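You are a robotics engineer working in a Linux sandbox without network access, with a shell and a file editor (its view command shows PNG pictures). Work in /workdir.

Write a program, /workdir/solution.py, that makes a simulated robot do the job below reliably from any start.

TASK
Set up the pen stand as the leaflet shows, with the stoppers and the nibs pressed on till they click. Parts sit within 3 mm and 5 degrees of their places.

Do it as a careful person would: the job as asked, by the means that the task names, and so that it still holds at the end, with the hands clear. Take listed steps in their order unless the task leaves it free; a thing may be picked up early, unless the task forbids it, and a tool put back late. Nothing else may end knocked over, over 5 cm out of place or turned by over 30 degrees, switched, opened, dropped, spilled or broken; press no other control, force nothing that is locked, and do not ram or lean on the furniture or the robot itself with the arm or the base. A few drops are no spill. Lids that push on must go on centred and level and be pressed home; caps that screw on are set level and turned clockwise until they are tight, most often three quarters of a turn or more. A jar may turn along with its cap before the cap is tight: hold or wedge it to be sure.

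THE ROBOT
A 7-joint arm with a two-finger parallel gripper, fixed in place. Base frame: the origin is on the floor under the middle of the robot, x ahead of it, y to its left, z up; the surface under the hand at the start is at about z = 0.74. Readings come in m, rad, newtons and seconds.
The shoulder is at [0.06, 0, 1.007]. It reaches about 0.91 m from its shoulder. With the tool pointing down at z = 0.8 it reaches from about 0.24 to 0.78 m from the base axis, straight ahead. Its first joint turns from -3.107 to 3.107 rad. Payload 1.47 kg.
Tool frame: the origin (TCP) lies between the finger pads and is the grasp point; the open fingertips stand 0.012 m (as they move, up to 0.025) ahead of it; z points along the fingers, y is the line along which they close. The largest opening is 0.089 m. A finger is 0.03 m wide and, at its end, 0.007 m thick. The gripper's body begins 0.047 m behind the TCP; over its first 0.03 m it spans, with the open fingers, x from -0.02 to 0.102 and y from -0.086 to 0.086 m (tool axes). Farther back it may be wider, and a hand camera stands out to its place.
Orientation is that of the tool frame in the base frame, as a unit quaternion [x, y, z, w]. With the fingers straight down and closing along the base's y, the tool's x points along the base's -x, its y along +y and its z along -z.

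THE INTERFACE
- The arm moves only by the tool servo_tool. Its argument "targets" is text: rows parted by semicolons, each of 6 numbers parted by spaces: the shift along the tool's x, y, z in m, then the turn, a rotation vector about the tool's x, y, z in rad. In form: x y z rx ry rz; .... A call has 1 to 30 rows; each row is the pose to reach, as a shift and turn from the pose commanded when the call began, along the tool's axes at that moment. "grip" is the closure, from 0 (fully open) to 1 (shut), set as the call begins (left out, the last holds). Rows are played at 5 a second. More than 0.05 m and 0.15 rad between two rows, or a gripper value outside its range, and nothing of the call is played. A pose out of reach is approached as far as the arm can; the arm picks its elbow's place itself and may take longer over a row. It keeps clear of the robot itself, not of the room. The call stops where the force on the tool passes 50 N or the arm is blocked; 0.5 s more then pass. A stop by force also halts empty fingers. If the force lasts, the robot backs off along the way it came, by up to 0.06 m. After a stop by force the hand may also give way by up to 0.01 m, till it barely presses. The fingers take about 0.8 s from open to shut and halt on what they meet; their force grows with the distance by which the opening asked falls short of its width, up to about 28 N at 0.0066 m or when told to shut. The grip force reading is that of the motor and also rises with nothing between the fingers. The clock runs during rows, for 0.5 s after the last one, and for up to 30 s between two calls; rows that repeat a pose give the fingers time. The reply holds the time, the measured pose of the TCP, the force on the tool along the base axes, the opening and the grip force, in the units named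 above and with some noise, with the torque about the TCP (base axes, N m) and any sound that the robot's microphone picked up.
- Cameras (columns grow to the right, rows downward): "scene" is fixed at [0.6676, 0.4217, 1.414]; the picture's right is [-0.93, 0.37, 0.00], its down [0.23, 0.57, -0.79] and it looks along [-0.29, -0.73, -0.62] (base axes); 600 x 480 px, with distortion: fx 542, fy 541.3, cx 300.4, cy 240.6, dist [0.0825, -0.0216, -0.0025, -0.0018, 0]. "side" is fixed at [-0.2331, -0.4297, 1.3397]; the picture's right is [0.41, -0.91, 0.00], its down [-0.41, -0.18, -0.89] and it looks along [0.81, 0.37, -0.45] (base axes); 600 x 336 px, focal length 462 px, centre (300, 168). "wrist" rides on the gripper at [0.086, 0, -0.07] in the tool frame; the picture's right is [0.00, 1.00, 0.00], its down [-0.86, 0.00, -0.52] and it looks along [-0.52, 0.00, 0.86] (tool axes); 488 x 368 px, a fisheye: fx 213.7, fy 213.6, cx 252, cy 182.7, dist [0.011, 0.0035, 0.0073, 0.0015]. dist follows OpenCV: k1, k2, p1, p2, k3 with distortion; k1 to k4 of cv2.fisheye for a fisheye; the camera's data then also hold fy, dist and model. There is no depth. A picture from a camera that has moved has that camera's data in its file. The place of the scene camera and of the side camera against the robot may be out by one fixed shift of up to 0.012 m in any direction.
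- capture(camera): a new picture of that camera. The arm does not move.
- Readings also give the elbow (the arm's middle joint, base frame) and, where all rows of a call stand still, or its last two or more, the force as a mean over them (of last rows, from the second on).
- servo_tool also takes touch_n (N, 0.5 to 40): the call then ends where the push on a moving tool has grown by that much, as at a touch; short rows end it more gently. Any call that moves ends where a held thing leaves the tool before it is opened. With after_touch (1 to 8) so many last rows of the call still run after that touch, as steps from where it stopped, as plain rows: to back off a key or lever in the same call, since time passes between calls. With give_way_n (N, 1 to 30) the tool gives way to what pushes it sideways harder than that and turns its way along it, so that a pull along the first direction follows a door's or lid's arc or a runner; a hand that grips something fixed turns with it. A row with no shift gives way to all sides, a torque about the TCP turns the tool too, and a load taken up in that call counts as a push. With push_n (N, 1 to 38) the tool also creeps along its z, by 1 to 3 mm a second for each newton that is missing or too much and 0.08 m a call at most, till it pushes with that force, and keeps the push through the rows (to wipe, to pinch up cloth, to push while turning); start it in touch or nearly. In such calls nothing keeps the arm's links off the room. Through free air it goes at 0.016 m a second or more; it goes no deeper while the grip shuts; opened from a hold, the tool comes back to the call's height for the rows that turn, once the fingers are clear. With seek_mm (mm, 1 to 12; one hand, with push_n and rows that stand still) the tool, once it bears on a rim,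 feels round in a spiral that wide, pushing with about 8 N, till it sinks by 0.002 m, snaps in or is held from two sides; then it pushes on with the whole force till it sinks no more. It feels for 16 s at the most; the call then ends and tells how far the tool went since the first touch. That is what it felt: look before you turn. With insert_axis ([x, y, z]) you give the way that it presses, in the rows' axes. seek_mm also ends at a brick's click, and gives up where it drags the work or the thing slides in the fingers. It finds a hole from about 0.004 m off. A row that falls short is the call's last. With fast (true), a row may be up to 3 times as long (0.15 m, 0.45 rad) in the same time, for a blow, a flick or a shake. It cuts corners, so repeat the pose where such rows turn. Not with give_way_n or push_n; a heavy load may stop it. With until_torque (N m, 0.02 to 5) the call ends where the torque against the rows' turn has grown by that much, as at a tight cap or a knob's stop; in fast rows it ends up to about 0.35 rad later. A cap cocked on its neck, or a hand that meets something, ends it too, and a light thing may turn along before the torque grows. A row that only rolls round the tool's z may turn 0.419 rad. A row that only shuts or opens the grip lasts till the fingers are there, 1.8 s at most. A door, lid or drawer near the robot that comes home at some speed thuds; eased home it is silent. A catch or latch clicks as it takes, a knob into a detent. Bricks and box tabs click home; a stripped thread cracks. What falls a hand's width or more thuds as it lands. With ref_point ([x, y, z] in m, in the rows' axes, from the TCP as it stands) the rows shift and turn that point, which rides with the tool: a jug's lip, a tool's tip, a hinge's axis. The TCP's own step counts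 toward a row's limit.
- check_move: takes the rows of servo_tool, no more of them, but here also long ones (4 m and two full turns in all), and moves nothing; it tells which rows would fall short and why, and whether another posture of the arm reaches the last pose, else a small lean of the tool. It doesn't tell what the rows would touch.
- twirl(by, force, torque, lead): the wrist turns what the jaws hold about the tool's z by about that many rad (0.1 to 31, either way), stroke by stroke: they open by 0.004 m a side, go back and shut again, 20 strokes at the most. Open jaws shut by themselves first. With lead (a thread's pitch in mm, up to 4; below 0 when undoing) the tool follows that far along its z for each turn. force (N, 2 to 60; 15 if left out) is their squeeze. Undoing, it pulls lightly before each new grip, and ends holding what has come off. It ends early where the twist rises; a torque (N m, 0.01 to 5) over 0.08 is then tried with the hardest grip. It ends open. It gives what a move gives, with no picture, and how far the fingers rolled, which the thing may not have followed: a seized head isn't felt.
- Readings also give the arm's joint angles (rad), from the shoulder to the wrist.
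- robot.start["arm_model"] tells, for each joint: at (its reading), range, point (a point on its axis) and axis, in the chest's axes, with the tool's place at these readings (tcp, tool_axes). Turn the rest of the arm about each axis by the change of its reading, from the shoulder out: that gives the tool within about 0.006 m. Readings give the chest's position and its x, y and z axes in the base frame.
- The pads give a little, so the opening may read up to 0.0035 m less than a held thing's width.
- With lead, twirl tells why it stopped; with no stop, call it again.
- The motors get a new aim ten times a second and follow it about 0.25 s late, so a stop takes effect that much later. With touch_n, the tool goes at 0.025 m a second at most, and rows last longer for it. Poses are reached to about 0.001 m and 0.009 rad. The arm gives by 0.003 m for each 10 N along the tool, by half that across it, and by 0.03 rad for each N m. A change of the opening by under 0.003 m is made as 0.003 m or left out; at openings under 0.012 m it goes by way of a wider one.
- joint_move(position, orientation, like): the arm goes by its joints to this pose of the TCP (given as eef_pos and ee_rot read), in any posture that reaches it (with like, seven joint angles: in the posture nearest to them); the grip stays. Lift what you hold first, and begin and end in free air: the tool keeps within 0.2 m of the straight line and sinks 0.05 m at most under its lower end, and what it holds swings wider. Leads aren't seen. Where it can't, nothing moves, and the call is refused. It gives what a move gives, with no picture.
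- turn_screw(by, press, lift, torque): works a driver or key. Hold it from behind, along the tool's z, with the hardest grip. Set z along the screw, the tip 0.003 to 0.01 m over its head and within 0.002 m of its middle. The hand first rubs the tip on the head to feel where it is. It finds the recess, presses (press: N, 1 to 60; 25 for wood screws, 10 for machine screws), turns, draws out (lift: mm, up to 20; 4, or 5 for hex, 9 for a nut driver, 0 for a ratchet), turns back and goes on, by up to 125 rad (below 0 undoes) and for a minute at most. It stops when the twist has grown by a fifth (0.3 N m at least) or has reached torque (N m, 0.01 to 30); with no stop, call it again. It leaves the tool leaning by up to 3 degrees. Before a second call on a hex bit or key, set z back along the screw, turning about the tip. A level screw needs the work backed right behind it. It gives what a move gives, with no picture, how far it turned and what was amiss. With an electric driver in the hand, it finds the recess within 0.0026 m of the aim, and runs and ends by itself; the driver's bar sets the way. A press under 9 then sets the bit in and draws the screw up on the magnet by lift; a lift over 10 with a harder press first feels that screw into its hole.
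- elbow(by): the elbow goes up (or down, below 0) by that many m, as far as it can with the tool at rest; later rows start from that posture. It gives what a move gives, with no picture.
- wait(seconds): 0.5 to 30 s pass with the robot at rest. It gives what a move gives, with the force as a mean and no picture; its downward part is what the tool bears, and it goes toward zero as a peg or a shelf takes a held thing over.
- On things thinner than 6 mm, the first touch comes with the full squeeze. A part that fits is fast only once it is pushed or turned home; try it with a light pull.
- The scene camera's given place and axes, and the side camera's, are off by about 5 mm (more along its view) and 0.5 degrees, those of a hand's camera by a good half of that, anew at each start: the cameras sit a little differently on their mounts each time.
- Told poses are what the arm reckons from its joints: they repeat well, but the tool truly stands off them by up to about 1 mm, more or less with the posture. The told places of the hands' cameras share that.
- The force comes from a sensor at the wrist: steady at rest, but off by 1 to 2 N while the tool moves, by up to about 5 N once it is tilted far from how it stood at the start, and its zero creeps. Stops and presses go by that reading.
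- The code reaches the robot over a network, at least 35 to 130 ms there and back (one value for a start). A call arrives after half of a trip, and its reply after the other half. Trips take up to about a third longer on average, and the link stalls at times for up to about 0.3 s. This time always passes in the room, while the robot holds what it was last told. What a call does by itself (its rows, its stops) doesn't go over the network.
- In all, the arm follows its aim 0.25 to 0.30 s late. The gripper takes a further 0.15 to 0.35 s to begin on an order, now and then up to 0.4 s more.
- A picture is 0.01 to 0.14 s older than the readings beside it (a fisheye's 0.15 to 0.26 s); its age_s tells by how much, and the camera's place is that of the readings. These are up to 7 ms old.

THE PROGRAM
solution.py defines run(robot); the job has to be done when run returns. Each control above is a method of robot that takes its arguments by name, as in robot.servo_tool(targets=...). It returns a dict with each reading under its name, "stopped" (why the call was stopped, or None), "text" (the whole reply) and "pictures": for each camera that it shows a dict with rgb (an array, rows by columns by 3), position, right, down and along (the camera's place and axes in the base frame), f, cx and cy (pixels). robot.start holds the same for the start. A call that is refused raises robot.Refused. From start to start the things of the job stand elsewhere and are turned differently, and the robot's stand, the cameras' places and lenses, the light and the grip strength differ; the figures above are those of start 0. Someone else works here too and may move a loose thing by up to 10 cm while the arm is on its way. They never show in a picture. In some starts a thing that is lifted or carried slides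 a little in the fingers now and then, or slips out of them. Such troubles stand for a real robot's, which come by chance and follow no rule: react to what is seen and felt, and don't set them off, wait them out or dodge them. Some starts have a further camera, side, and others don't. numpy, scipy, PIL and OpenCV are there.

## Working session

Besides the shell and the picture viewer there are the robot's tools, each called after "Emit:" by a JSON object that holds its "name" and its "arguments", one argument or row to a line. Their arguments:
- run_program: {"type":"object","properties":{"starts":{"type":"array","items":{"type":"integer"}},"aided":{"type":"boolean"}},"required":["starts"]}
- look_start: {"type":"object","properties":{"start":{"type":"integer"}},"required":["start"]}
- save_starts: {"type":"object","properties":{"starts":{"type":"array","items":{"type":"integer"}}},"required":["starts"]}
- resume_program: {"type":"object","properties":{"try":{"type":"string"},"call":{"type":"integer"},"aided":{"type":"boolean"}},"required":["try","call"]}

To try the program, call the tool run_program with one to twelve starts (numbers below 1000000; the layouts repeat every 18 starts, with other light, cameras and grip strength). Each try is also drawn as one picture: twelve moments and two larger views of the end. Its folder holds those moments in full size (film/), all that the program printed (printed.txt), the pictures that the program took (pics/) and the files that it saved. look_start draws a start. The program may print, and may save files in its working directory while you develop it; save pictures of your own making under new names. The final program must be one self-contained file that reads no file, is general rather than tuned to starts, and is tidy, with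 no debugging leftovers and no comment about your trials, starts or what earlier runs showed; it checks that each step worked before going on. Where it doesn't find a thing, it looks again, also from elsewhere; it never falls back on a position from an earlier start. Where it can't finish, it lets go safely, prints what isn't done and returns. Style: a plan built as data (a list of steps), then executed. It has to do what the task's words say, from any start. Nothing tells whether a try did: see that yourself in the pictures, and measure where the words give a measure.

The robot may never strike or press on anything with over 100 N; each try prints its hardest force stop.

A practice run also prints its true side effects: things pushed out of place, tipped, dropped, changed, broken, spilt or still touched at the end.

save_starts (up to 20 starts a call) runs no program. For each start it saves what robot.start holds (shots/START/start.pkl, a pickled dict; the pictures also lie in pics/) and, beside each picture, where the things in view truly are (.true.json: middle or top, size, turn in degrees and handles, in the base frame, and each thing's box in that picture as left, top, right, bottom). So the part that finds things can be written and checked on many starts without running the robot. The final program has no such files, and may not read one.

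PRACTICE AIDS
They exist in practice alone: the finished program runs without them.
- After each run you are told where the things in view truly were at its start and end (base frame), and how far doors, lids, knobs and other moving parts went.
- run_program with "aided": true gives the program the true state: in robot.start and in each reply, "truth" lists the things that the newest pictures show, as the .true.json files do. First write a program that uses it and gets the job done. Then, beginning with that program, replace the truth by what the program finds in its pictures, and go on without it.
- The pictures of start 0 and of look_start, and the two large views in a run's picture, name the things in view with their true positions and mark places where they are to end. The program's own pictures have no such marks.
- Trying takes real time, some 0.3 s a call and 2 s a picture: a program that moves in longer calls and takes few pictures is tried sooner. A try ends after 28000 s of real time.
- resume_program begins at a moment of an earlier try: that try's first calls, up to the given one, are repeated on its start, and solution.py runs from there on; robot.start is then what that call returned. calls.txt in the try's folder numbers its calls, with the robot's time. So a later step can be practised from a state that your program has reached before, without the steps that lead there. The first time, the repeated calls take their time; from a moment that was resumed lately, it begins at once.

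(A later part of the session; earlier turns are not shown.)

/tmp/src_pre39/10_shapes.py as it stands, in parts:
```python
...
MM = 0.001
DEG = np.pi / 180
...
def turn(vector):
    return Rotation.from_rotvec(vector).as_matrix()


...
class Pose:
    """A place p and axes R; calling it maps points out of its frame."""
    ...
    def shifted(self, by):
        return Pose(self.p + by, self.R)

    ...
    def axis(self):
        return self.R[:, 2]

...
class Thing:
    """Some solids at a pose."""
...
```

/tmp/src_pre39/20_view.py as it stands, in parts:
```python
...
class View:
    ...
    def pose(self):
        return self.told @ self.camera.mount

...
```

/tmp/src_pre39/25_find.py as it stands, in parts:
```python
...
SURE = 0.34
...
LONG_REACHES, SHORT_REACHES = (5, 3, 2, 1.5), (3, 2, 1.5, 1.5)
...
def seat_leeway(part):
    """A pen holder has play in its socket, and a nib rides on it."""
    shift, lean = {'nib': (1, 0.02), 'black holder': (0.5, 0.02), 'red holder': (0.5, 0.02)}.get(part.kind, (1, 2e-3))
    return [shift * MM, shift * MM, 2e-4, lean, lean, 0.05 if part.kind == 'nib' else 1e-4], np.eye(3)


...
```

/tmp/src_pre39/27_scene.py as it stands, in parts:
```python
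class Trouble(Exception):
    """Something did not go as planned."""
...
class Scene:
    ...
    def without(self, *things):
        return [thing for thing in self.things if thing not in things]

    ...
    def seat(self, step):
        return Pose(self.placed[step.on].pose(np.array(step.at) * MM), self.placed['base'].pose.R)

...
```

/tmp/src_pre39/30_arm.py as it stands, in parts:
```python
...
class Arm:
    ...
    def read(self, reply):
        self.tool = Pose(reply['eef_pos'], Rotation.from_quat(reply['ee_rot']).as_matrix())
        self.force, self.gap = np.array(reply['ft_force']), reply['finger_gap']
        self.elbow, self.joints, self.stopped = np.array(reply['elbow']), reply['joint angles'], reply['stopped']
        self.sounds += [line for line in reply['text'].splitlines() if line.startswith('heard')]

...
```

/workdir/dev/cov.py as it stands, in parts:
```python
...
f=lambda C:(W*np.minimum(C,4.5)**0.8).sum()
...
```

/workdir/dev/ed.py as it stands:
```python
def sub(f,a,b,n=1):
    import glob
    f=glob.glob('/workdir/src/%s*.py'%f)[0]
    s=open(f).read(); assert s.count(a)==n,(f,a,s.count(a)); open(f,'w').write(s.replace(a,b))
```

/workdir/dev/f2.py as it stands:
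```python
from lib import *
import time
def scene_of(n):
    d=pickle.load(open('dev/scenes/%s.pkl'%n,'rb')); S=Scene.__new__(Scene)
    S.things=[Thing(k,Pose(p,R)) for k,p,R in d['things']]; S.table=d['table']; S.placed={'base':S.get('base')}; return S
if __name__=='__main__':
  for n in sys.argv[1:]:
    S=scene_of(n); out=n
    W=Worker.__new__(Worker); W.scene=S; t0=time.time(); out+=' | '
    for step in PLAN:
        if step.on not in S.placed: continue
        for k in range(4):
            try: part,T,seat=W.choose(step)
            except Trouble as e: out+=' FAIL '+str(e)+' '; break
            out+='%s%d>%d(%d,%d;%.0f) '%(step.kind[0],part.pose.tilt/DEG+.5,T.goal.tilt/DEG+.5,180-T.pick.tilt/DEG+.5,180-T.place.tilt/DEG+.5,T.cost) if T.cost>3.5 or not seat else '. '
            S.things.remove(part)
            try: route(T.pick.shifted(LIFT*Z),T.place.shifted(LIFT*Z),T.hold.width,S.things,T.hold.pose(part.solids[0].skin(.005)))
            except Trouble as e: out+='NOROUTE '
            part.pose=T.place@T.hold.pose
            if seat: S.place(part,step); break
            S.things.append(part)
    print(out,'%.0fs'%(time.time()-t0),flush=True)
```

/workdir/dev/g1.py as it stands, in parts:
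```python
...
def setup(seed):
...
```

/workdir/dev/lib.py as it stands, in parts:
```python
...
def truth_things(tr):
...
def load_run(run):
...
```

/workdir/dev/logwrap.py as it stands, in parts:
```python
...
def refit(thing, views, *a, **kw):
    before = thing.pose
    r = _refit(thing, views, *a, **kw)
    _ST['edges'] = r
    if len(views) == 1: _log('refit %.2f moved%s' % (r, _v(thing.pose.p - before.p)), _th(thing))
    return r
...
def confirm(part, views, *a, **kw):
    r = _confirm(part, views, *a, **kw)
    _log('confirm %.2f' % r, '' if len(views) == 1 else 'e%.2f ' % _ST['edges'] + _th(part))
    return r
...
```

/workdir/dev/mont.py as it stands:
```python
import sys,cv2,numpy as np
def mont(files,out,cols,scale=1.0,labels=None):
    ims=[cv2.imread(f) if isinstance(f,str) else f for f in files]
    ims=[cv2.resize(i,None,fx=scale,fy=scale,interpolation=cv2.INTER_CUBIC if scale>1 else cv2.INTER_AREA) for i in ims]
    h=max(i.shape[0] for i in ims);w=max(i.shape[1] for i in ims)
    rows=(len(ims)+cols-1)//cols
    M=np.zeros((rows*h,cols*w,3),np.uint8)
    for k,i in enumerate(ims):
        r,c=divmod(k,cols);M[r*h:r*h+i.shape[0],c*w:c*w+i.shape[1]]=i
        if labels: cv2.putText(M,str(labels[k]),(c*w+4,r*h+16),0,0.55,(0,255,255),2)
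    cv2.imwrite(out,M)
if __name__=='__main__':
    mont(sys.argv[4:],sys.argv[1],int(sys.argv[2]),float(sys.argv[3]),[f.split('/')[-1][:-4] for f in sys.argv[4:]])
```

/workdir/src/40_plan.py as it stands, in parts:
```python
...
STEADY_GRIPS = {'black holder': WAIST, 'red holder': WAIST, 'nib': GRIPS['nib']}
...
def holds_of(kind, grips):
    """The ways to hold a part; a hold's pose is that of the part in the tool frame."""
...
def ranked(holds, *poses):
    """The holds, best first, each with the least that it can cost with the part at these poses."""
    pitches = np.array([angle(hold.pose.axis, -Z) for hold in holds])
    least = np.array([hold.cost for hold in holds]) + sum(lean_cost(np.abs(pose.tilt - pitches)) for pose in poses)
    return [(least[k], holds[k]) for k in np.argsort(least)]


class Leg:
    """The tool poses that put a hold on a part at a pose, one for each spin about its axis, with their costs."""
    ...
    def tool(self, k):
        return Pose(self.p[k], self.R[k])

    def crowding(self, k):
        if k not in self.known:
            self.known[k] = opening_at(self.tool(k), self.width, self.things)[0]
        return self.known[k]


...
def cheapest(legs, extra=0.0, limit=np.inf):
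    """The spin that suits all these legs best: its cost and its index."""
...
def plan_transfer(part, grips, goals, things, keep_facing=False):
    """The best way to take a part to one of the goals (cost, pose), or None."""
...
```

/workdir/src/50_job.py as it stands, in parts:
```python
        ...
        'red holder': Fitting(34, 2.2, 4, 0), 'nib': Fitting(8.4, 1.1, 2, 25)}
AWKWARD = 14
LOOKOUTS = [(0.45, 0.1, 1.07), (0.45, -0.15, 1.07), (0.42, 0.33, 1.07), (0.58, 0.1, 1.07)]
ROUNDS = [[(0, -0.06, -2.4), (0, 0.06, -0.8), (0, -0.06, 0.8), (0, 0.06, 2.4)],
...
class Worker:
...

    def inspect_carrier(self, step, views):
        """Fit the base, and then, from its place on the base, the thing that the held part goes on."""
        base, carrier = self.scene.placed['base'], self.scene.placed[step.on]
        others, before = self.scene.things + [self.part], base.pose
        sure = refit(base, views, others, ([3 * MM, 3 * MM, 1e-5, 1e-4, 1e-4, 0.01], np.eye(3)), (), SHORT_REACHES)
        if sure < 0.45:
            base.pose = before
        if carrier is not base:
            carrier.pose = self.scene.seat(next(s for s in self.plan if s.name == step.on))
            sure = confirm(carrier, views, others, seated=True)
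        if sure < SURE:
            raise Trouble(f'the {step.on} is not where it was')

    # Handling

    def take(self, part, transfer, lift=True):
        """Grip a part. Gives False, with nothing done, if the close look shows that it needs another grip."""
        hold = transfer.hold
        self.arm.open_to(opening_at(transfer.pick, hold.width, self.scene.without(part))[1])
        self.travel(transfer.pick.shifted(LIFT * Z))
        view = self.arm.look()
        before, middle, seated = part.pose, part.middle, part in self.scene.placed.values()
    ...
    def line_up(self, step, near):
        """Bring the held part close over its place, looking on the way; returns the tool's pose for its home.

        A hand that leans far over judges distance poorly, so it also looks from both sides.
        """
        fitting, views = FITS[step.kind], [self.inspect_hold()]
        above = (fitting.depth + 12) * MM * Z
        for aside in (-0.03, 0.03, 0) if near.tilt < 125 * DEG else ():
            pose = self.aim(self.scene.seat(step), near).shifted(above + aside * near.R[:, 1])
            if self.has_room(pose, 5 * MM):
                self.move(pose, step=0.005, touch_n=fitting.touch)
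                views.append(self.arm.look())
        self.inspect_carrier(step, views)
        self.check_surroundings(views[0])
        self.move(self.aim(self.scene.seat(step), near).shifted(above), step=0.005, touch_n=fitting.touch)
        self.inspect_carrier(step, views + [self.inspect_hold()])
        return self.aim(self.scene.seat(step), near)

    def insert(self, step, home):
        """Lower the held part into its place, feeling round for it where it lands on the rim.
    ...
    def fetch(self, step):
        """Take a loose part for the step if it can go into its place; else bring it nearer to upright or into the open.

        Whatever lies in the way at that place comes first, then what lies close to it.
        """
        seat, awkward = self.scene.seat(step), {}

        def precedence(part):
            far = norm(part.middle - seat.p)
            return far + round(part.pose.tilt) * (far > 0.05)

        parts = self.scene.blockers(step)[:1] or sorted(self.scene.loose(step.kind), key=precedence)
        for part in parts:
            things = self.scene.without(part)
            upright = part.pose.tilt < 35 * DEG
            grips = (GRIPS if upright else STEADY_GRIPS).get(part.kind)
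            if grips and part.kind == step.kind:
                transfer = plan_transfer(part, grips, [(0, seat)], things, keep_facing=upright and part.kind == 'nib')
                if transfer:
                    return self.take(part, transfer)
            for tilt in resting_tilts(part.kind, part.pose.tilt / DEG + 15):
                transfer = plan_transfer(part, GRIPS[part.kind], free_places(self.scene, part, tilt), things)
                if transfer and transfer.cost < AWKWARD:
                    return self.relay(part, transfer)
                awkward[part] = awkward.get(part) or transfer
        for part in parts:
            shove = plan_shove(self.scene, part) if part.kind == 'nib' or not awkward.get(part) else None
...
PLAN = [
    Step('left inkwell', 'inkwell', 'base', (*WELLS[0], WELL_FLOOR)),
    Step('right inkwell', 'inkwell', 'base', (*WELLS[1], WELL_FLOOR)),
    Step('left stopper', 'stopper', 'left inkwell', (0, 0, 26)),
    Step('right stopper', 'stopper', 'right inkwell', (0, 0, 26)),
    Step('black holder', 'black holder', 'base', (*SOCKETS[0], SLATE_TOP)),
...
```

View /tmp/p.png

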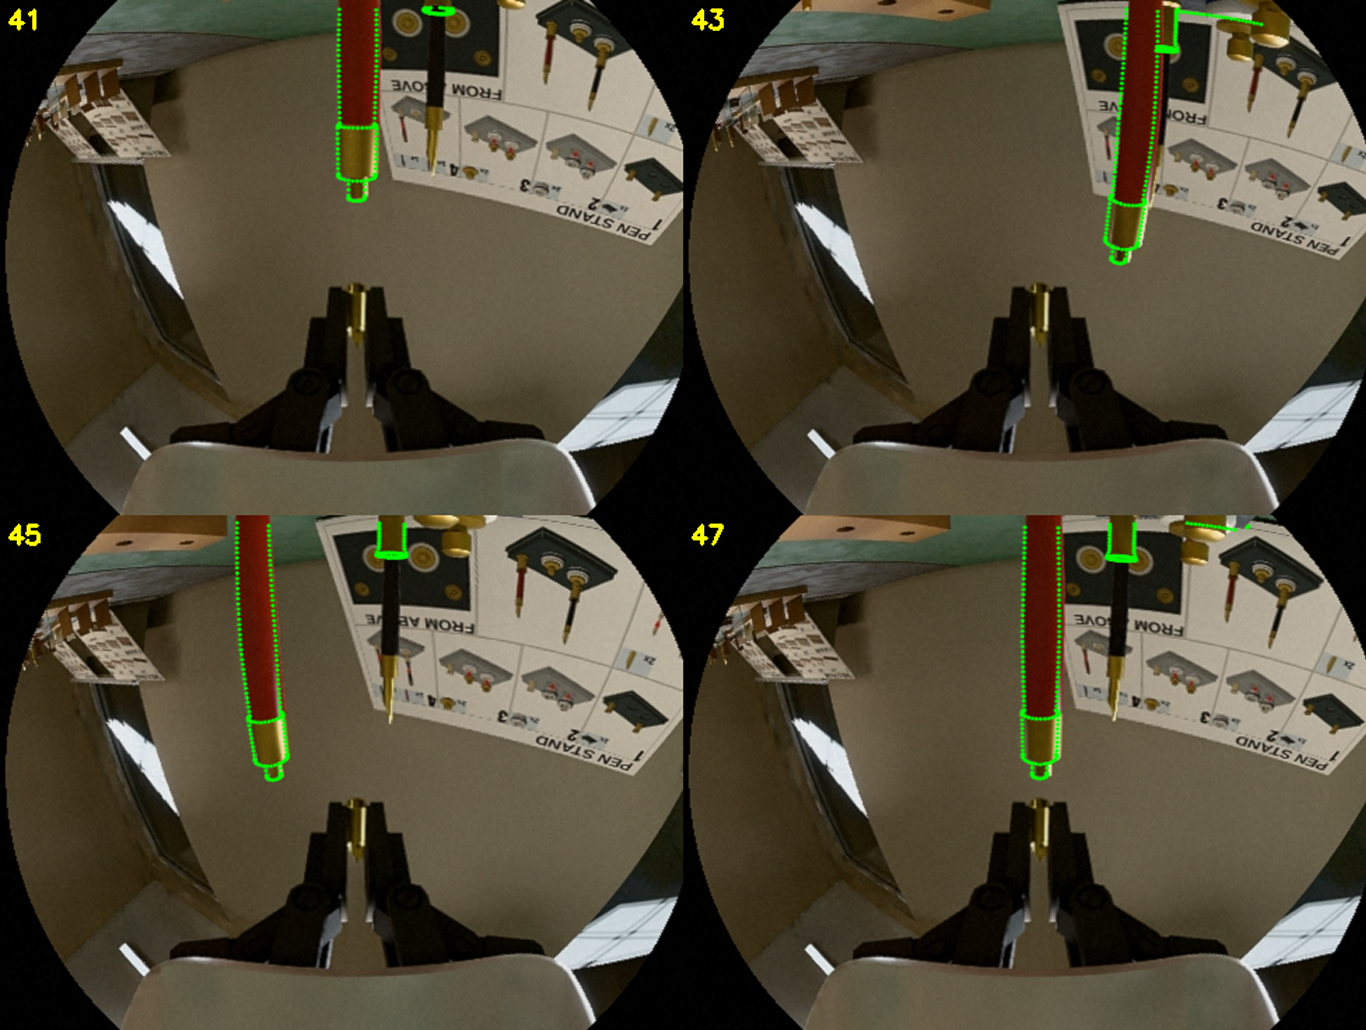

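```bash
cd /workdir && cat > dev/q2.py <<'EOF'
from lib import *
r=np.random.default_rng(0)
for run,sets in (('039_start287',[(41,43,45,47),(166,168,170,172,174)]),('036_start289',[(275,277)])):
    V=load_run(run)
    for ns in sets:
        tr=[t for n in ns for t in truth_things(V[n].truth or [])]
        H=[t for t in tr if t.kind=='red holder'][-1]; true=H.pose.p.copy(); vs=[V[n] for n in ns]; z=vs[0].tool.axis; y=vs[0].tool.R[:,1]
        print(run,ns)
        for name,reach in (('short',SHORT_REACHES),('long',LONG_REACHES),('vlong',(8,5,3,2,1.5))):
            out=[]
            for k in range(8):
                h=Thing('red holder',Pose(true+r.normal(0,.0005,3)*(1,1,.6),turn(r.normal(0,.015,3)*(1,1,0))))
                s=refit(h,vs,[],seat_leeway(h),[],reach); top=h.pose(.125*Z)-true
                out.append('%.2f(%.1f,%.1f)'%(s,top@z*1e3,top@y*1e3))
            print(' ',name,*out)
EOF
timeout 300 python3 dev/q2.py; cat > dev/q3.py <<'EOF'
from g1 import *
S,t=setup(2); step=PLAN[7]; things=S.without(t); seat=S.seat(step)
for least,hold in ranked(holds_of('nib',STEADY_GRIPS['nib']),t.pose,seat):
    if abs(hold.pose.axis[0])>.999 and hold.pose.p[2]<.0232:
        L=Leg(seat,hold,things); c,k=cheapest([L]); P=Leg(t.pose,hold,things); d,j=cheapest([P])
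        print(hold.pose.p*1e3,'%.2f'%hold.cost,'seat %.2f'%c, k is not None and '%.2f'%L.crowding(k),'pick %.2f'%d)
EOF
timeout 300 python3 dev/q3.py | head -30
```

```text
039_start287 (41, 43, 45, 47)
  short 0.48(0.0,0.7) 0.54(-1.1,1.4) 0.54(-2.2,0.8) 0.34(0.8,-1.0) 0.54(-1.3,1.4) 0.41(0.5,0.3) 0.20(0.0,-3.4) 0.47(-0.3,1.4)
  long 0.51(-1.2,1.4) 0.37(0.0,0.1) 0.45(0.4,1.2) 0.25(1.1,4.0) 0.46(-0.5,1.5) 0.51(-1.1,1.3) 0.38(1.0,-0.3) 0.52(-1.2,1.4)
  vlong 0.53(-1.4,1.4) 0.49(-0.8,1.5) 0.56(-1.1,1.4) 0.45(-0.0,1.4) 0.51(-1.2,1.4) 0.53(-1.2,1.4) 0.50(-0.9,1.3) 0.51(-0.6,1.3)
039_start287 (166, 168, 170, 172, 174)
  short 0.43(0.1,0.4) 0.56(-0.3,1.4) 0.24(0.1,4.5) 0.47(1.3,1.4) 0.50(0.5,1.3) 0.25(-1.7,-2.1) 0.39(1.2,0.4) 0.46(-3.2,1.1)
  long 0.31(1.4,-1.1) 0.52(-0.6,1.4) 0.49(-0.8,1.5) 0.53(-0.4,1.3) 0.18(3.7,-3.8) 0.55(-0.0,1.4) 0.52(-0.9,1.5) 0.26(-4.8,-0.4)
  vlong 0.46(0.0,1.4) 0.50(-0.5,1.4) 0.47(-0.0,1.4) 0.53(-0.5,1.4) 0.52(-0.6,1.4) 0.48(-1.3,1.4) 0.55(-0.6,1.4) 0.58(-1.5,1.4)
036_start289 (275, 277)
  short 0.66(-4.0,0.8) 0.25(-2.2,-1.2) 0.19(-5.3,4.2) 0.68(-3.1,0.7) 0.68(-2.6,0.6) 0.28(-2.8,-0.6) 0.70(-3.0,0.7) 0.70(-2.9,0.8)
  long 0.67(-2.7,0.7) 0.70(-3.4,0.6) 0.34(1.8,-0.5) 0.69(-3.3,0.7) 0.69(-2.7,0.7) 0.68(-3.5,0.8) 0.70(-3.7,0.7) 0.68(-3.9,0.7)
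  vlong 0.69(-3.8,0.8) 0.69(-3.3,0.7) 0.70(-3.0,0.7) 0.71(-3.7,0.7) 0.69(-3.1,0.7) 0.69(-3.3,0.8) 0.69(-2.5,0.8) 0.68(-2.6,0.8)
[12.      0.     20.2768] 0.00 seat inf False pick inf
[-12.       0.      20.2768] 0.00 seat inf False pick inf
[-12.       0.      17.2768] 0.38 seat inf False pick inf
[12.      0.     17.2768] 0.38 seat inf False pick inf
[-7.      0.     20.2768] 0.42 seat inf False pick inf
[17.      0.     20.2768] 0.42 seat 21.33 2.08 pick inf
[-17.       0.      20.2768] 0.42 seat 21.47 2.08 pick inf
[ 7.      0.     20.2768] 0.42 seat inf False pick inf
[ 7.      0.     17.2768] 0.79 seat inf False pick inf
[17.      0.     17.2768] 0.79 seat 21.33 2.08 pick inf
[-7.      0.     17.2768] 0.79 seat inf False pick inf
[-17.       0.      17.2768] 0.79 seat 21.47 2.08 pick inf
[12.      0.     21.9768] 1.26 seat inf False pick inf
[-12.       0.      21.9768] 1.26 seat inf False pick inf
[ 2.      0.     20.2768] 1.50 seat inf False pick inf
[-2.      0.     20.2768] 1.50 seat inf False pick inf
[22.      0.     20.2768] 1.50 seat 21.09 1.84 pick inf
[-22.       0.      20.2768] 1.50 seat 21.23 1.84 pick inf
[-17.       0.      21.9768] 1.68 seat 21.48 2.08 pick inf
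[-7.      0.     21.9768] 1.68 seat inf False pick inf
[17.      0.     21.9768] 1.68 seat 21.33 2.08 pick inf
[ 7.      0.     21.9768] 1.68 seat inf False pick inf
[-2.      0.     17.2768] 1.88 seat inf False pick inf
[22.      0.     17.2768] 1.88 seat 20.52 1.27 pick inf
[ 2.      0.     17.2768] 1.88 seat inf False pick inf
[-22.       0.      17.2768] 1.88 seat 20.66 1.27 pick inf
[25.      0.     20.2768] 2.42 seat 20.74 1.49 pick inf
[-25.       0.      20.2768] 2.42 seat 20.88 1.49 pick inf
[-1.      0.     20.2768] 2.42 seat inf False pick inf
[ 1.      0.     20.2768] 2.42 seat inf False pick inf
```

```bash
cd /workdir && cat > /tmp/e.py <<'EOF'
import sys; sys.path.insert(0,'dev')
from ed import sub
s=open('src/50_job.py').read()
def cut(a,b):
    i=s.index(a); return s[i:s.index(b,i)]
sub('50', cut('    def inspect_carrier','    # Handling'), '''    def inspect_base(self, views):
        """Fit the base, if enough of it shows; returns the share of its edges that do."""
        base = self.scene.placed['base']
        before, sigma = base.pose, ([3 * MM, 3 * MM, 1e-5, 1e-4, 1e-4, 0.01], np.eye(3))
        share = refit(base, views, self.scene.things + [self.part], sigma, (), SHORT_REACHES)
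        if share < 0.45:
            base.pose = before
        return share

    def inspect_carrier(self, step, views):
        """Fit the thing that the held part goes on, from its place on the base unless the hand looks past that."""
        carrier, others = self.scene.placed[step.on], self.scene.things + [self.part]
        if step.on == 'base':
            sure = self.inspect_base(views)
        else:
            if self.arm.tool.tilt < FAR_OVER:
                refit(carrier, views, others, seat_leeway(carrier), (), (8, 5, 3))
            else:
                self.inspect_base(views)
                carrier.pose = self.scene.seat(next(s for s in self.plan if s.name == step.on))
            sure = confirm(carrier, views, others, seated=True)
        if sure < SURE:
            raise Trouble(f'the {step.on} is not where it was')

''')
sub('50','near.tilt < 125 * DEG','near.tilt < FAR_OVER')
sub('50','AWKWARD = 14\n','AWKWARD, FAR_OVER = 14, 125 * DEG\n')
sub('50','''                transfer = plan_transfer(part, grips, [(0, seat)], things, keep_facing=upright and part.kind == 'nib')
''','''                goal = seat if upright else seat.shifted(-3 * MM * Z)
                transfer = plan_transfer(part, grips, [(0, goal)], things, keep_facing=upright and part.kind == 'nib')
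''')
sub('50','''        Whatever lies in the way at that place comes first, then what lies close to it.
''','''        Whatever lies in the way at that place comes first, then what lies close to it. The grip
        on a part that lies is less sure, so it has to leave the fingers room to sink further.
''')
EOF
python3 /tmp/e.py && dev/build.sh dbg && awk 'length>120' src/*.py
```

```text
2177 solution.py
```

Emit:
{"name": "resume_program", "arguments": {
  "try": "035_start287",
  "call": 231,
  "aided": true
}}

```text
start 287: the program ran to its end; ended at 519 s after 83 calls; force stops 0; side effects: none; picture: runs/040_start287/film.png
truly, at the start (base frame, m): slate stand base middle [0.69, 0.273, 0.778], turned 180.0 degrees; china inkwell middle [0.446, 0.321, 0.761], turned 75.0 degrees; black pen holder middle [0.655, 0.098, 0.82], turned 94.0 degrees; china inkwell middle [0.68, 0.387, 0.766], turned 94.0 degrees; red pen holder middle [0.705, 0.101, 0.82], turned 94.0 degrees; brass stopper middle [0.699, 0.176, 0.764], turned 66.0 degrees; gilt nib middle [0.555, 0.091, 0.799], turned -86.0 degrees; brass stopper middle [0.559, 0.296, 0.764], turned 2.0 degrees; gilt nib middle [0.605, 0.094, 0.799], turned -86.0 degrees; nib block middle [0.63, 0.096, 0.768], turned -86.0 degrees; brown desk board middle [0.615, 0.24, 0.745], turned -86.0 degrees
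truly, at the end (base frame, m): slate stand base middle [0.691, 0.272, 0.778], turned 180.0 degrees; china inkwell middle [0.66, 0.288, 0.776], turned 157.0 degrees; black pen holder middle [0.756, 0.242, 0.836], turned 104.0 degrees; china inkwell middle [0.721, 0.288, 0.775], turned 88.0 degrees; red pen holder middle [0.628, 0.242, 0.839], turned 109.0 degrees; brass stopper middle [0.721, 0.288, 0.798], turned 71.0 degrees; gilt nib middle [0.629, 0.243, 0.913], turned 76.0 degrees; brass stopper middle [0.661, 0.288, 0.8], turned -2.0 degrees; gilt nib middle [0.757, 0.242, 0.911], turned 180.0 degrees; nib block middle [0.63, 0.096, 0.768], turned -86.0 degrees; brown desk board middle [0.615, 0.24, 0.745], turned -86.0 degrees
The pen stand is set up.
```

Emit:
{"name": "resume_program", "arguments": {
  "try": "035_start288",
  "call": 287,
  "aided": true
}}

```text
start 288: the program ran to its end; ended at 1370 s after 223 calls; force stops 0; side effects: none; picture: runs/041_start288/film.png
truly, at the start (base frame, m): slate stand base middle [0.592, -0.114, 0.779], turned 132.0 degrees; china inkwell middle [0.717, -0.08, 0.766], turned 95.0 degrees; black pen holder middle [0.453, -0.23, 0.82], turned 48.0 degrees; china inkwell middle [0.427, -0.035, 0.766], turned 60.0 degrees; red pen holder middle [0.49, -0.263, 0.82], turned 48.0 degrees; brass stopper middle [0.573, -0.245, 0.764], turned -41.0 degrees; gilt nib middle [0.379, -0.163, 0.799], turned -132.0 degrees; brass stopper middle [0.504, 0.003, 0.764], turned 4.0 degrees; gilt nib middle [0.416, -0.196, 0.799], turned -132.0 degrees; clear pane middle [0.113, -0.53, 0.777], turned -135.0 degrees; clear pane middle [0.143, -0.56, 0.777], turned -135.0 degrees; clear pane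 middle [0.172, -0.59, 0.777], turned -135.0 degrees; nib block middle [0.434, -0.213, 0.768], turned -132.0 degrees; backing board middle [0.202, -0.619, 0.777], turned -135.0 degrees; slotted pane stand middle [0.186, -0.603, 0.748], turned -135.0 degrees; backing board middle [0.231, -0.648, 0.777], turned -135.0 degrees
truly, at the end (base frame, m): slate stand base middle [0.592, -0.114, 0.779], turned 132.0 degrees; china inkwell middle [0.624, -0.126, 0.776], turned 89.0 degrees; black pen holder middle [0.613, -0.182, 0.838], turned 62.0 degrees; china inkwell middle [0.584, -0.082, 0.776], turned 0.0 degrees; red pen holder middle [0.527, -0.087, 0.838], turned 72.0 degrees; brass stopper middle [0.624, -0.126, 0.8], turned -28.0 degrees; gilt nib middle [0.613, -0.182, 0.913], turned 132.0 degrees; brass stopper middle [0.584, -0.082, 0.8], turned -2.0 degrees; gilt nib middle [0.506, -0.109, 0.754], turned 48.0 degrees; brown desk board middle [0.528, -0.102, 0.745], turned -132.0 degrees; nib block middle [0.434, -0.213, 0.768], turned -132.0 degrees
Looking again: no nib can be reached
Looking again: no nib can be reached
Looking again: the nib is not where it was
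Looking again: the nib is no longer between the fingers
Looking again: no nib can be reached
Looking again: the nib is not where it was
Looking again: the nib is not where it was
Looking again: the nib is not where it was
Looking again: the nib is no longer between the fingers
Not done: right nib
```

```bash
cd /workdir && grep -E "> (fetch|shove|take|relay|set_down|deliver|put_away|survey)|^ *! |^ nib@|touch_n|grip=1" runs/041_start288/trace.txt | grep -v "913\.\|912\." | cut -c1-165 | awk '{k=$0; sub(/^ */,"",k); if(k!=p) print; p=k}' | head -70
```

```text
> survey 0 cpu331
 nib@(496.0 -98.5 753.7) t90.0 h-33 [err(-0.0 -0.5 -0.3) t90 y54]
 > fetch right nib cpu358
  !  no nib can be reached
> survey 1 cpu385
 nib@(495.9 -98.2 753.7) t90.0 h-32 [err(-0.1 -0.2 -0.3) t90 y54]
 > fetch right nib cpu414
  !  no nib can be reached
> survey 2 cpu438
 nib@(496.1 -97.7 753.7) t90.0 h-38 [err(0.1 0.3 -0.3) t90 y54]
 > fetch right nib cpu470
  > shove nib@(496.1 -97.7 753.7) t90.0 h-38 [err(0.1 0.3 -0.3) t90 y54] (459.9 -79.2 776.6)t166 (474.8 -92.6 776.6)t166 cpu485
   #41 t749 r1 grip=1 (529.5 -64.3 964.6) lean0 j(-0.4 0.0 1.1 2.4) F(-0.4 0.0 -0.2) gap0.0 gf23  
   #46 t760 r5 touch_n=3 (460.1 -79.5 777.1) lean14 j(-0.7 0.8 0.5 -0.2) F(-0.3 0.2 0.0) gap0.0 gf23  
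   #47 t762 r6 touch_n=4 (475.0 -92.7 776.2) lean14 j(-0.7 0.8 0.5 -0.2) F(-0.4 0.3 -0.2) gap0.0 gf23  
> survey 2 cpu502
 nib@(508.6 -113.6 768.9) t0.0 h21 [err(2.6 -4.6 14.9) t90 y48]
 > fetch right nib cpu527
  > take nib@(508.6 -113.6 768.9) t0.0 h21 [err(2.6 -4.6 14.9) t90 y48] T(cost 8.3 pick (494.3 -119.0 782.4)t174 place (537.1 -98.5 927.2)t174 goal (526.9 -87.2 894.
   !  the nib is not where it was
> survey 3 cpu541
 nib@(506.2 -106.3 768.9) t0.0 h40 [err(0.2 2.7 14.9) t90 y48]
 > fetch right nib cpu563
  > take nib@(506.2 -106.3 768.9) t0.0 h40 [err(0.2 2.7 14.9) t90 y48] T(cost 16.3 pick (494.4 -116.4 786.2)t138 place (537.5 -98.8 931.1)t138 goal (527.0 -87.3 894.
   #88 t887 r6 touch_n=4 (490.9 -116.4 786.5) lean42 j(-2.0 -0.6 0.2 -1.0) F(-0.2 -0.4 0.0) gap19.6 gf0  
   #89 t888 r1 grip=1 (490.9 -116.4 786.5) lean42 j(-2.0 -0.6 0.2 -1.0) F(-0.2 -0.4 0.1) gap0.0 gf23  
   !  the nib is no longer between the fingers
> survey 4 cpu599
 nib@(506.1 -108.3 753.7) t90.0 h-41 [err(0.1 0.7 -0.3) t90 y48]
 > fetch right nib cpu640
  !  no nib can be reached
> survey 5 cpu672
 nib@(507.5 -110.4 768.9) t0.0 h101 [err(1.5 -1.4 14.9) t90 y48]
 > fetch right nib cpu711
  > take nib@(507.5 -110.4 768.9) t0.0 h101 [err(1.5 -1.4 14.9) t90 y48] T(cost 8.5 pick (496.3 -122.2 779.7)t162 place (523.1 -103.4 924.5)t162 goal (526.7 -87.5 89
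   !  the nib is not where it was
> survey 6 cpu730
 nib@(509.5 -111.8 768.9) t0.0 h60 [err(3.5 -2.8 14.9) t90 y48]
 > fetch right nib cpu771
  > take nib@(509.5 -111.8 768.9) t0.0 h60 [err(3.5 -2.8 14.9) t90 y48] T(cost 8.4 pick (497.9 -123.3 779.7)t162 place (534.3 -101.7 924.4)t162 goal (526.9 -87.2 894
   !  the nib is not where it was
> survey 7 cpu791
 nib@(506.4 -114.2 768.9) t0.0 h20 [err(0.4 -5.2 14.9) t90 y48]
 > fetch right nib cpu833
  > take nib@(506.4 -114.2 768.9) t0.0 h20 [err(0.4 -5.2 14.9) t90 y48] T(cost 6.4 pick (492.3 -119.2 780.7)t174 place (536.8 -98.3 925.5)t174 goal (526.7 -87.2 894.
   !  the nib is not where it was
> survey 8 cpu856
 nib@(513.1 -113.4 768.9) t0.0 h140 [err(7.1 -4.4 14.9) t90 y48]
 > fetch right nib cpu891
  > take nib@(513.1 -113.4 768.9) t0.0 h140 [err(7.1 -4.4 14.9) t90 y48] T(cost 15.7 pick (501.1 -123.4 786.2)t138 place (513.5 -95.6 930.8)t138 goal (526.7 -87.3 89
   #180 t1206 r6 touch_n=4 (498.8 -124.3 787.3) lean42 j(-2.5 1.3 0.5 -2.4) F(-0.3 -0.7 1.6) gap19.6 gf0  
   #181 t1208 r1 grip=1 (498.9 -124.0 786.9) lean42 j(-2.5 1.3 0.5 -2.3) F(-0.4 -0.7 0.3) gap0.0 gf22  
   !  the nib is no longer between the fingers
> survey 9 cpu921
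```

View /workdir/runs/041_start288/film.png

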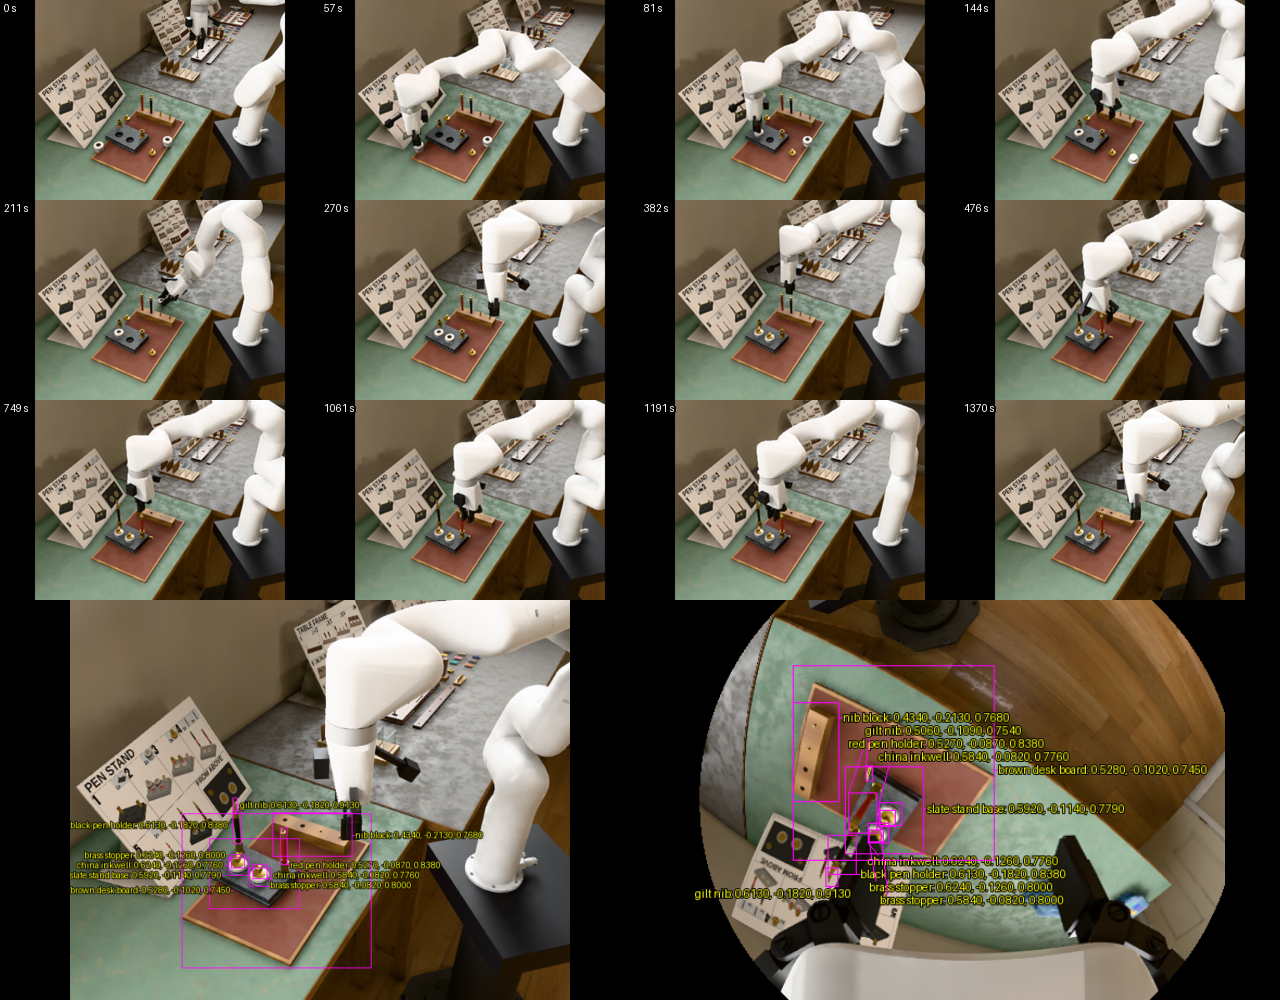

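```bash
cd /workdir && grep -E "> survey|confirm.*nib@\((49|50|51)|^ *confirm [0-9.]* $" runs/041_start288/trace.txt | cut -c1-125 | head -60; cat dev/n4.py dev/n5.py | head -70
```

```text
> survey 0 cpu331
 confirm 0.09 e0.33 nib@(490.6 -262.6 799.0) t0.0 h48 [err(-5.4 -164.6 45.0) t90 y54]
 confirm 0.24 e0.47 nib@(491.3 -87.0 768.9) t0.0 h100 [err(-4.7 11.0 14.9) t90 y54]
 confirm 0.42 e0.57 nib@(497.8 -99.1 768.9) t0.0 h-140 [err(1.8 -1.1 14.9) t90 y54]
 confirm 0.33 e0.57 nib@(509.1 -107.7 768.9) t0.0 h80 [err(13.1 -9.7 14.9) t90 y54]
 confirm 0.68 e0.71 nib@(496.0 -98.5 753.7) t90.0 h-33 [err(-0.0 -0.5 -0.3) t90 y54]
> survey 1 cpu385
 confirm 0.09 e0.35 nib@(490.2 -262.5 799.0) t0.0 h48 [err(-5.8 -164.5 45.0) t90 y54]
 confirm 0.29 e0.47 nib@(491.7 -89.9 768.9) t0.0 h140 [err(-4.3 8.1 14.9) t90 y54]
 confirm 0.41 e0.57 nib@(496.1 -99.2 768.9) t0.0 h0 [err(0.1 -1.2 14.9) t90 y54]
 confirm 0.38 e0.60 nib@(506.4 -106.5 768.9) t0.0 h60 [err(10.4 -8.5 14.9) t90 y54]
 confirm 0.65 e0.67 nib@(495.9 -98.2 753.7) t90.0 h-32 [err(-0.1 -0.2 -0.3) t90 y54]
> survey 2 cpu438
 confirm 0.09 e0.35 nib@(490.5 -262.2 799.0) t0.0 h48 [err(-5.5 -164.2 45.0) t90 y54]
 confirm 0.42 e0.57 nib@(499.8 -102.5 768.9) t0.0 h-40 [err(3.8 -4.5 14.9) t90 y54]
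 confirm 0.68 e0.71 nib@(496.1 -97.7 753.7) t90.0 h-38 [err(0.1 0.3 -0.3) t90 y54]
> survey 2 cpu502
 confirm 0.09 e0.35 nib@(490.9 -262.4 799.0) t0.0 h48 [err(-15.1 -153.4 45.0) t90 y48]
 confirm 0.61 e0.71 nib@(508.6 -113.6 768.9) t0.0 h21 [err(2.6 -4.6 14.9) t90 y48]
   confirm 0.09 
> survey 3 cpu541
 confirm 0.09 e0.32 nib@(491.0 -262.6 799.0) t0.0 h48 [err(-15.0 -153.6 45.0) t90 y48]
 confirm 0.68 e0.73 nib@(506.2 -106.3 768.9) t0.0 h40 [err(0.2 2.7 14.9) t90 y48]
   confirm 0.76 
> survey 4 cpu599
 confirm 0.11 e0.32 nib@(490.7 -262.0 799.0) t0.0 h48 [err(-15.3 -153.0 45.0) t90 y48]
 confirm 0.13 e0.42 nib@(492.4 -256.4 798.9) t18.3 h47 [err(-13.6 -147.4 44.9) t90 y48]
 confirm 0.32 e0.55 nib@(503.1 -100.6 768.9) t0.0 h161 [err(-2.9 8.4 14.9) t90 y48]
 confirm 0.46 e0.63 nib@(510.0 -111.2 768.9) t0.0 h160 [err(4.0 -2.2 14.9) t90 y48]
 confirm 0.39 e0.56 nib@(495.2 -97.6 768.9) t0.0 h-1 [err(-10.8 11.4 14.9) t90 y48]
 confirm 0.38 e0.60 nib@(515.8 -117.7 768.9) t0.0 h120 [err(9.8 -8.7 14.9) t90 y48]
 confirm 0.70 e0.72 nib@(506.2 -108.1 753.7) t90.0 h-42 [err(0.2 0.9 -0.3) t90 y48]
 confirm 0.73 e0.75 nib@(506.1 -108.3 753.7) t90.0 h-41 [err(0.1 0.7 -0.3) t90 y48]
> survey 5 cpu672
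 confirm 0.11 e0.35 nib@(490.9 -262.6 799.0) t0.0 h48 [err(-15.1 -153.6 45.0) t90 y48]
 confirm 0.66 e0.73 nib@(507.5 -110.4 768.9) t0.0 h101 [err(1.5 -1.4 14.9) t90 y48]
   confirm 0.13 
> survey 6 cpu730
 confirm 0.11 e0.38 nib@(490.6 -262.1 799.0) t0.0 h48 [err(-15.4 -153.1 45.0) t90 y48]
 confirm 0.17 e0.46 nib@(494.9 -258.2 799.2) t18.7 h48 [err(-11.1 -149.2 45.2) t90 y48]
 confirm 0.56 e0.64 nib@(509.5 -111.8 768.9) t0.0 h60 [err(3.5 -2.8 14.9) t90 y48]
 confirm 0.38 e0.59 nib@(496.2 -95.8 768.9) t0.0 h-180 [err(-9.8 13.2 14.9) t90 y48]
 confirm 0.31 e0.67 nib@(519.7 -116.3 768.9) t0.0 h100 [err(13.7 -7.3 14.9) t90 y48]
 confirm 0.75 e0.81 nib@(507.7 -106.8 753.7) t90.0 h-45 [err(1.7 2.2 -0.3) t90 y48]
   confirm 0.10 
> survey 7 cpu791
 confirm 0.10 e0.35 nib@(490.7 -262.2 799.0) t0.0 h48 [err(-15.3 -153.2 45.0) t90 y48]
 confirm 0.50 e0.64 nib@(506.4 -114.2 768.9) t0.0 h20 [err(0.4 -5.2 14.9) t90 y48]
 confirm 0.27 e0.55 nib@(496.5 -94.4 768.9) t0.0 h160 [err(-9.5 14.6 14.9) t90 y48]
 confirm 0.68 e0.71 nib@(506.2 -108.6 753.7) t90.0 h-41 [err(0.2 0.4 -0.3) t90 y48]
 confirm 0.67 e0.70 nib@(506.2 -108.5 753.7) t90.0 h-42 [err(0.2 0.5 -0.3) t90 y48]
 confirm 0.53 e0.60 nib@(507.1 -106.6 753.7) t90.0 h126 [err(1.1 2.4 -0.3) t90 y48]
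   confirm 0.11 
> survey 8 cpu856
 confirm 0.12 e0.43 nib@(493.0 -262.7 799.0) t9.2 h48 [err(-13.0 -153.7 45.0) t90 y48]
 confirm 0.64 e0.68 nib@(506.0 -107.1 768.9) t0.0 h80 [err(-0.0 1.9 14.9) t90 y48]
 confirm 0.55 e0.63 nib@(501.9 -102.6 768.9) t0.0 h100 [err(-4.1 6.4 14.9) t90 y48]
 confirm 0.70 e0.76 nib@(513.1 -113.4 768.9) t0.0 h140 [err(7.1 -4.4 14.9) t90 y48]
 confirm 0.75 e0.77 nib@(506.0 -108.2 753.7) t90.0 h-41 [err(0.0 0.8 -0.3) t90 y48]
   confirm 0.72 
# cache, for surveys with a lying nib, the scene without loose nibs
from lib import *
import itertools,time
def cases():
    out=[]
    for r in sorted(glob.glob('runs/*/shots.pkl')):
        run=r.split('/')[1]; L=pickle.load(open(r,'rb'))['log']; per={}
        for tag,g in itertools.groupby(L,key=lambda c:c['tag'] in ('survey','look_for_board')):
            g=list(g)
            if not tag or len(g)<5 or g[0]['gap']<.003: continue
            nibs={tuple(np.round(t['centre'],2)):t for c in g for t in c['truth'] or [] if t['name']=='gilt nib' and t['tilt']>30 and .7<t['centre'][2]<.8}
            if len(nibs)!=1: continue
            k=next(iter(nibs)); per[k]=per.get(k,0)+1
            if per[k]<=2: out.append((run,[c['n'] for c in g[:9]],nibs[k]))
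    return out
def job(a):
    run,g,t=a; f=f'dev/nibs/{run}_{g[0]}.pkl'
    if os.path.exists(f): return f
    try:
        V=load_run(run); V.cam.balance([V[g[0]]]); views=[V[k] for k in g[:5]]
        keep=Scene.find_loose; Scene.find_loose=lambda s,kind,count,found: kind=='nib' or keep(s,kind,count,found)
        try: S=Scene(PLAN,views)
        finally: Scene.find_loose=keep
    except Exception as e: return f+' '+repr(e)
    pickle.dump(dict(run=run,g=g,t=t,things=[(u.kind,u.pose.p,u.pose.R) for u in S.things],table=S.table,mount=(V.cam.mount.p,V.cam.mount.R),tint=V.cam.tint),open(f,'wb'))
    return f
def load_case(f):
    d=pickle.load(open(f,'rb')); V=load_run(d['run']); V.cam.mount=Pose(*d['mount']); V.cam.tint=d['tint']
    return d,V,[Thing(k,Pose(p,R)) for k,p,R in d['things']]
if __name__=='__main__':
    from multiprocessing import Pool
    os.makedirs('dev/nibs',exist_ok=True); C=cases(); print(len(C))
    for l in Pool(2).imap(job,C):
        if ' ' in l: print(l,flush=True)
# lying-nib detection on cached cases
from n4 import *
def test(f):
    d,V,things=load_case(f); t=d['t']; c=np.array(t['centre']); t0=time.time()
    views=[V[k] for k in d['g'][:5]]
    true=[np.array(u['centre']) for v in views for u in v.truth or [] if u['name']=='gilt nib' and u['tilt']<30]
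    things=[u for u in things if u.kind!='nib' or any(norm(u.middle-p)<.01 for p in true)]
    out=[]
    for sure,p in sightings(views,'nib',things,d['table'],5):
        if p is not None and sure>0.15: out.append((sure,p))
    out.sort(key=lambda e:-e[0])
    def show(s,p):
        near=norm((p.middle-c)[:2])<.02
        if not near: return 'x%.2f'%s
        if p.standing: return 'S%.2f'%s
        return 'L%.2f(%.0fmm,%d)'%(s,norm(p.middle-c)*1e3,wrap(heading(p.pose.axis)-(t['yaw']-90)*DEG)/DEG)
    return '%s z%d t%d %s %.0fs'%(f[9:-4],c[2]*1e3,t['tilt'],' '.join(show(*e) for e in out[:4]),time.time()-t0)
if __name__=='__main__':
    from multiprocessing import Pool
    for l in Pool(2).imap(test,sorted(glob.glob('dev/nibs/*.pkl'))): print(l,flush=True)
```

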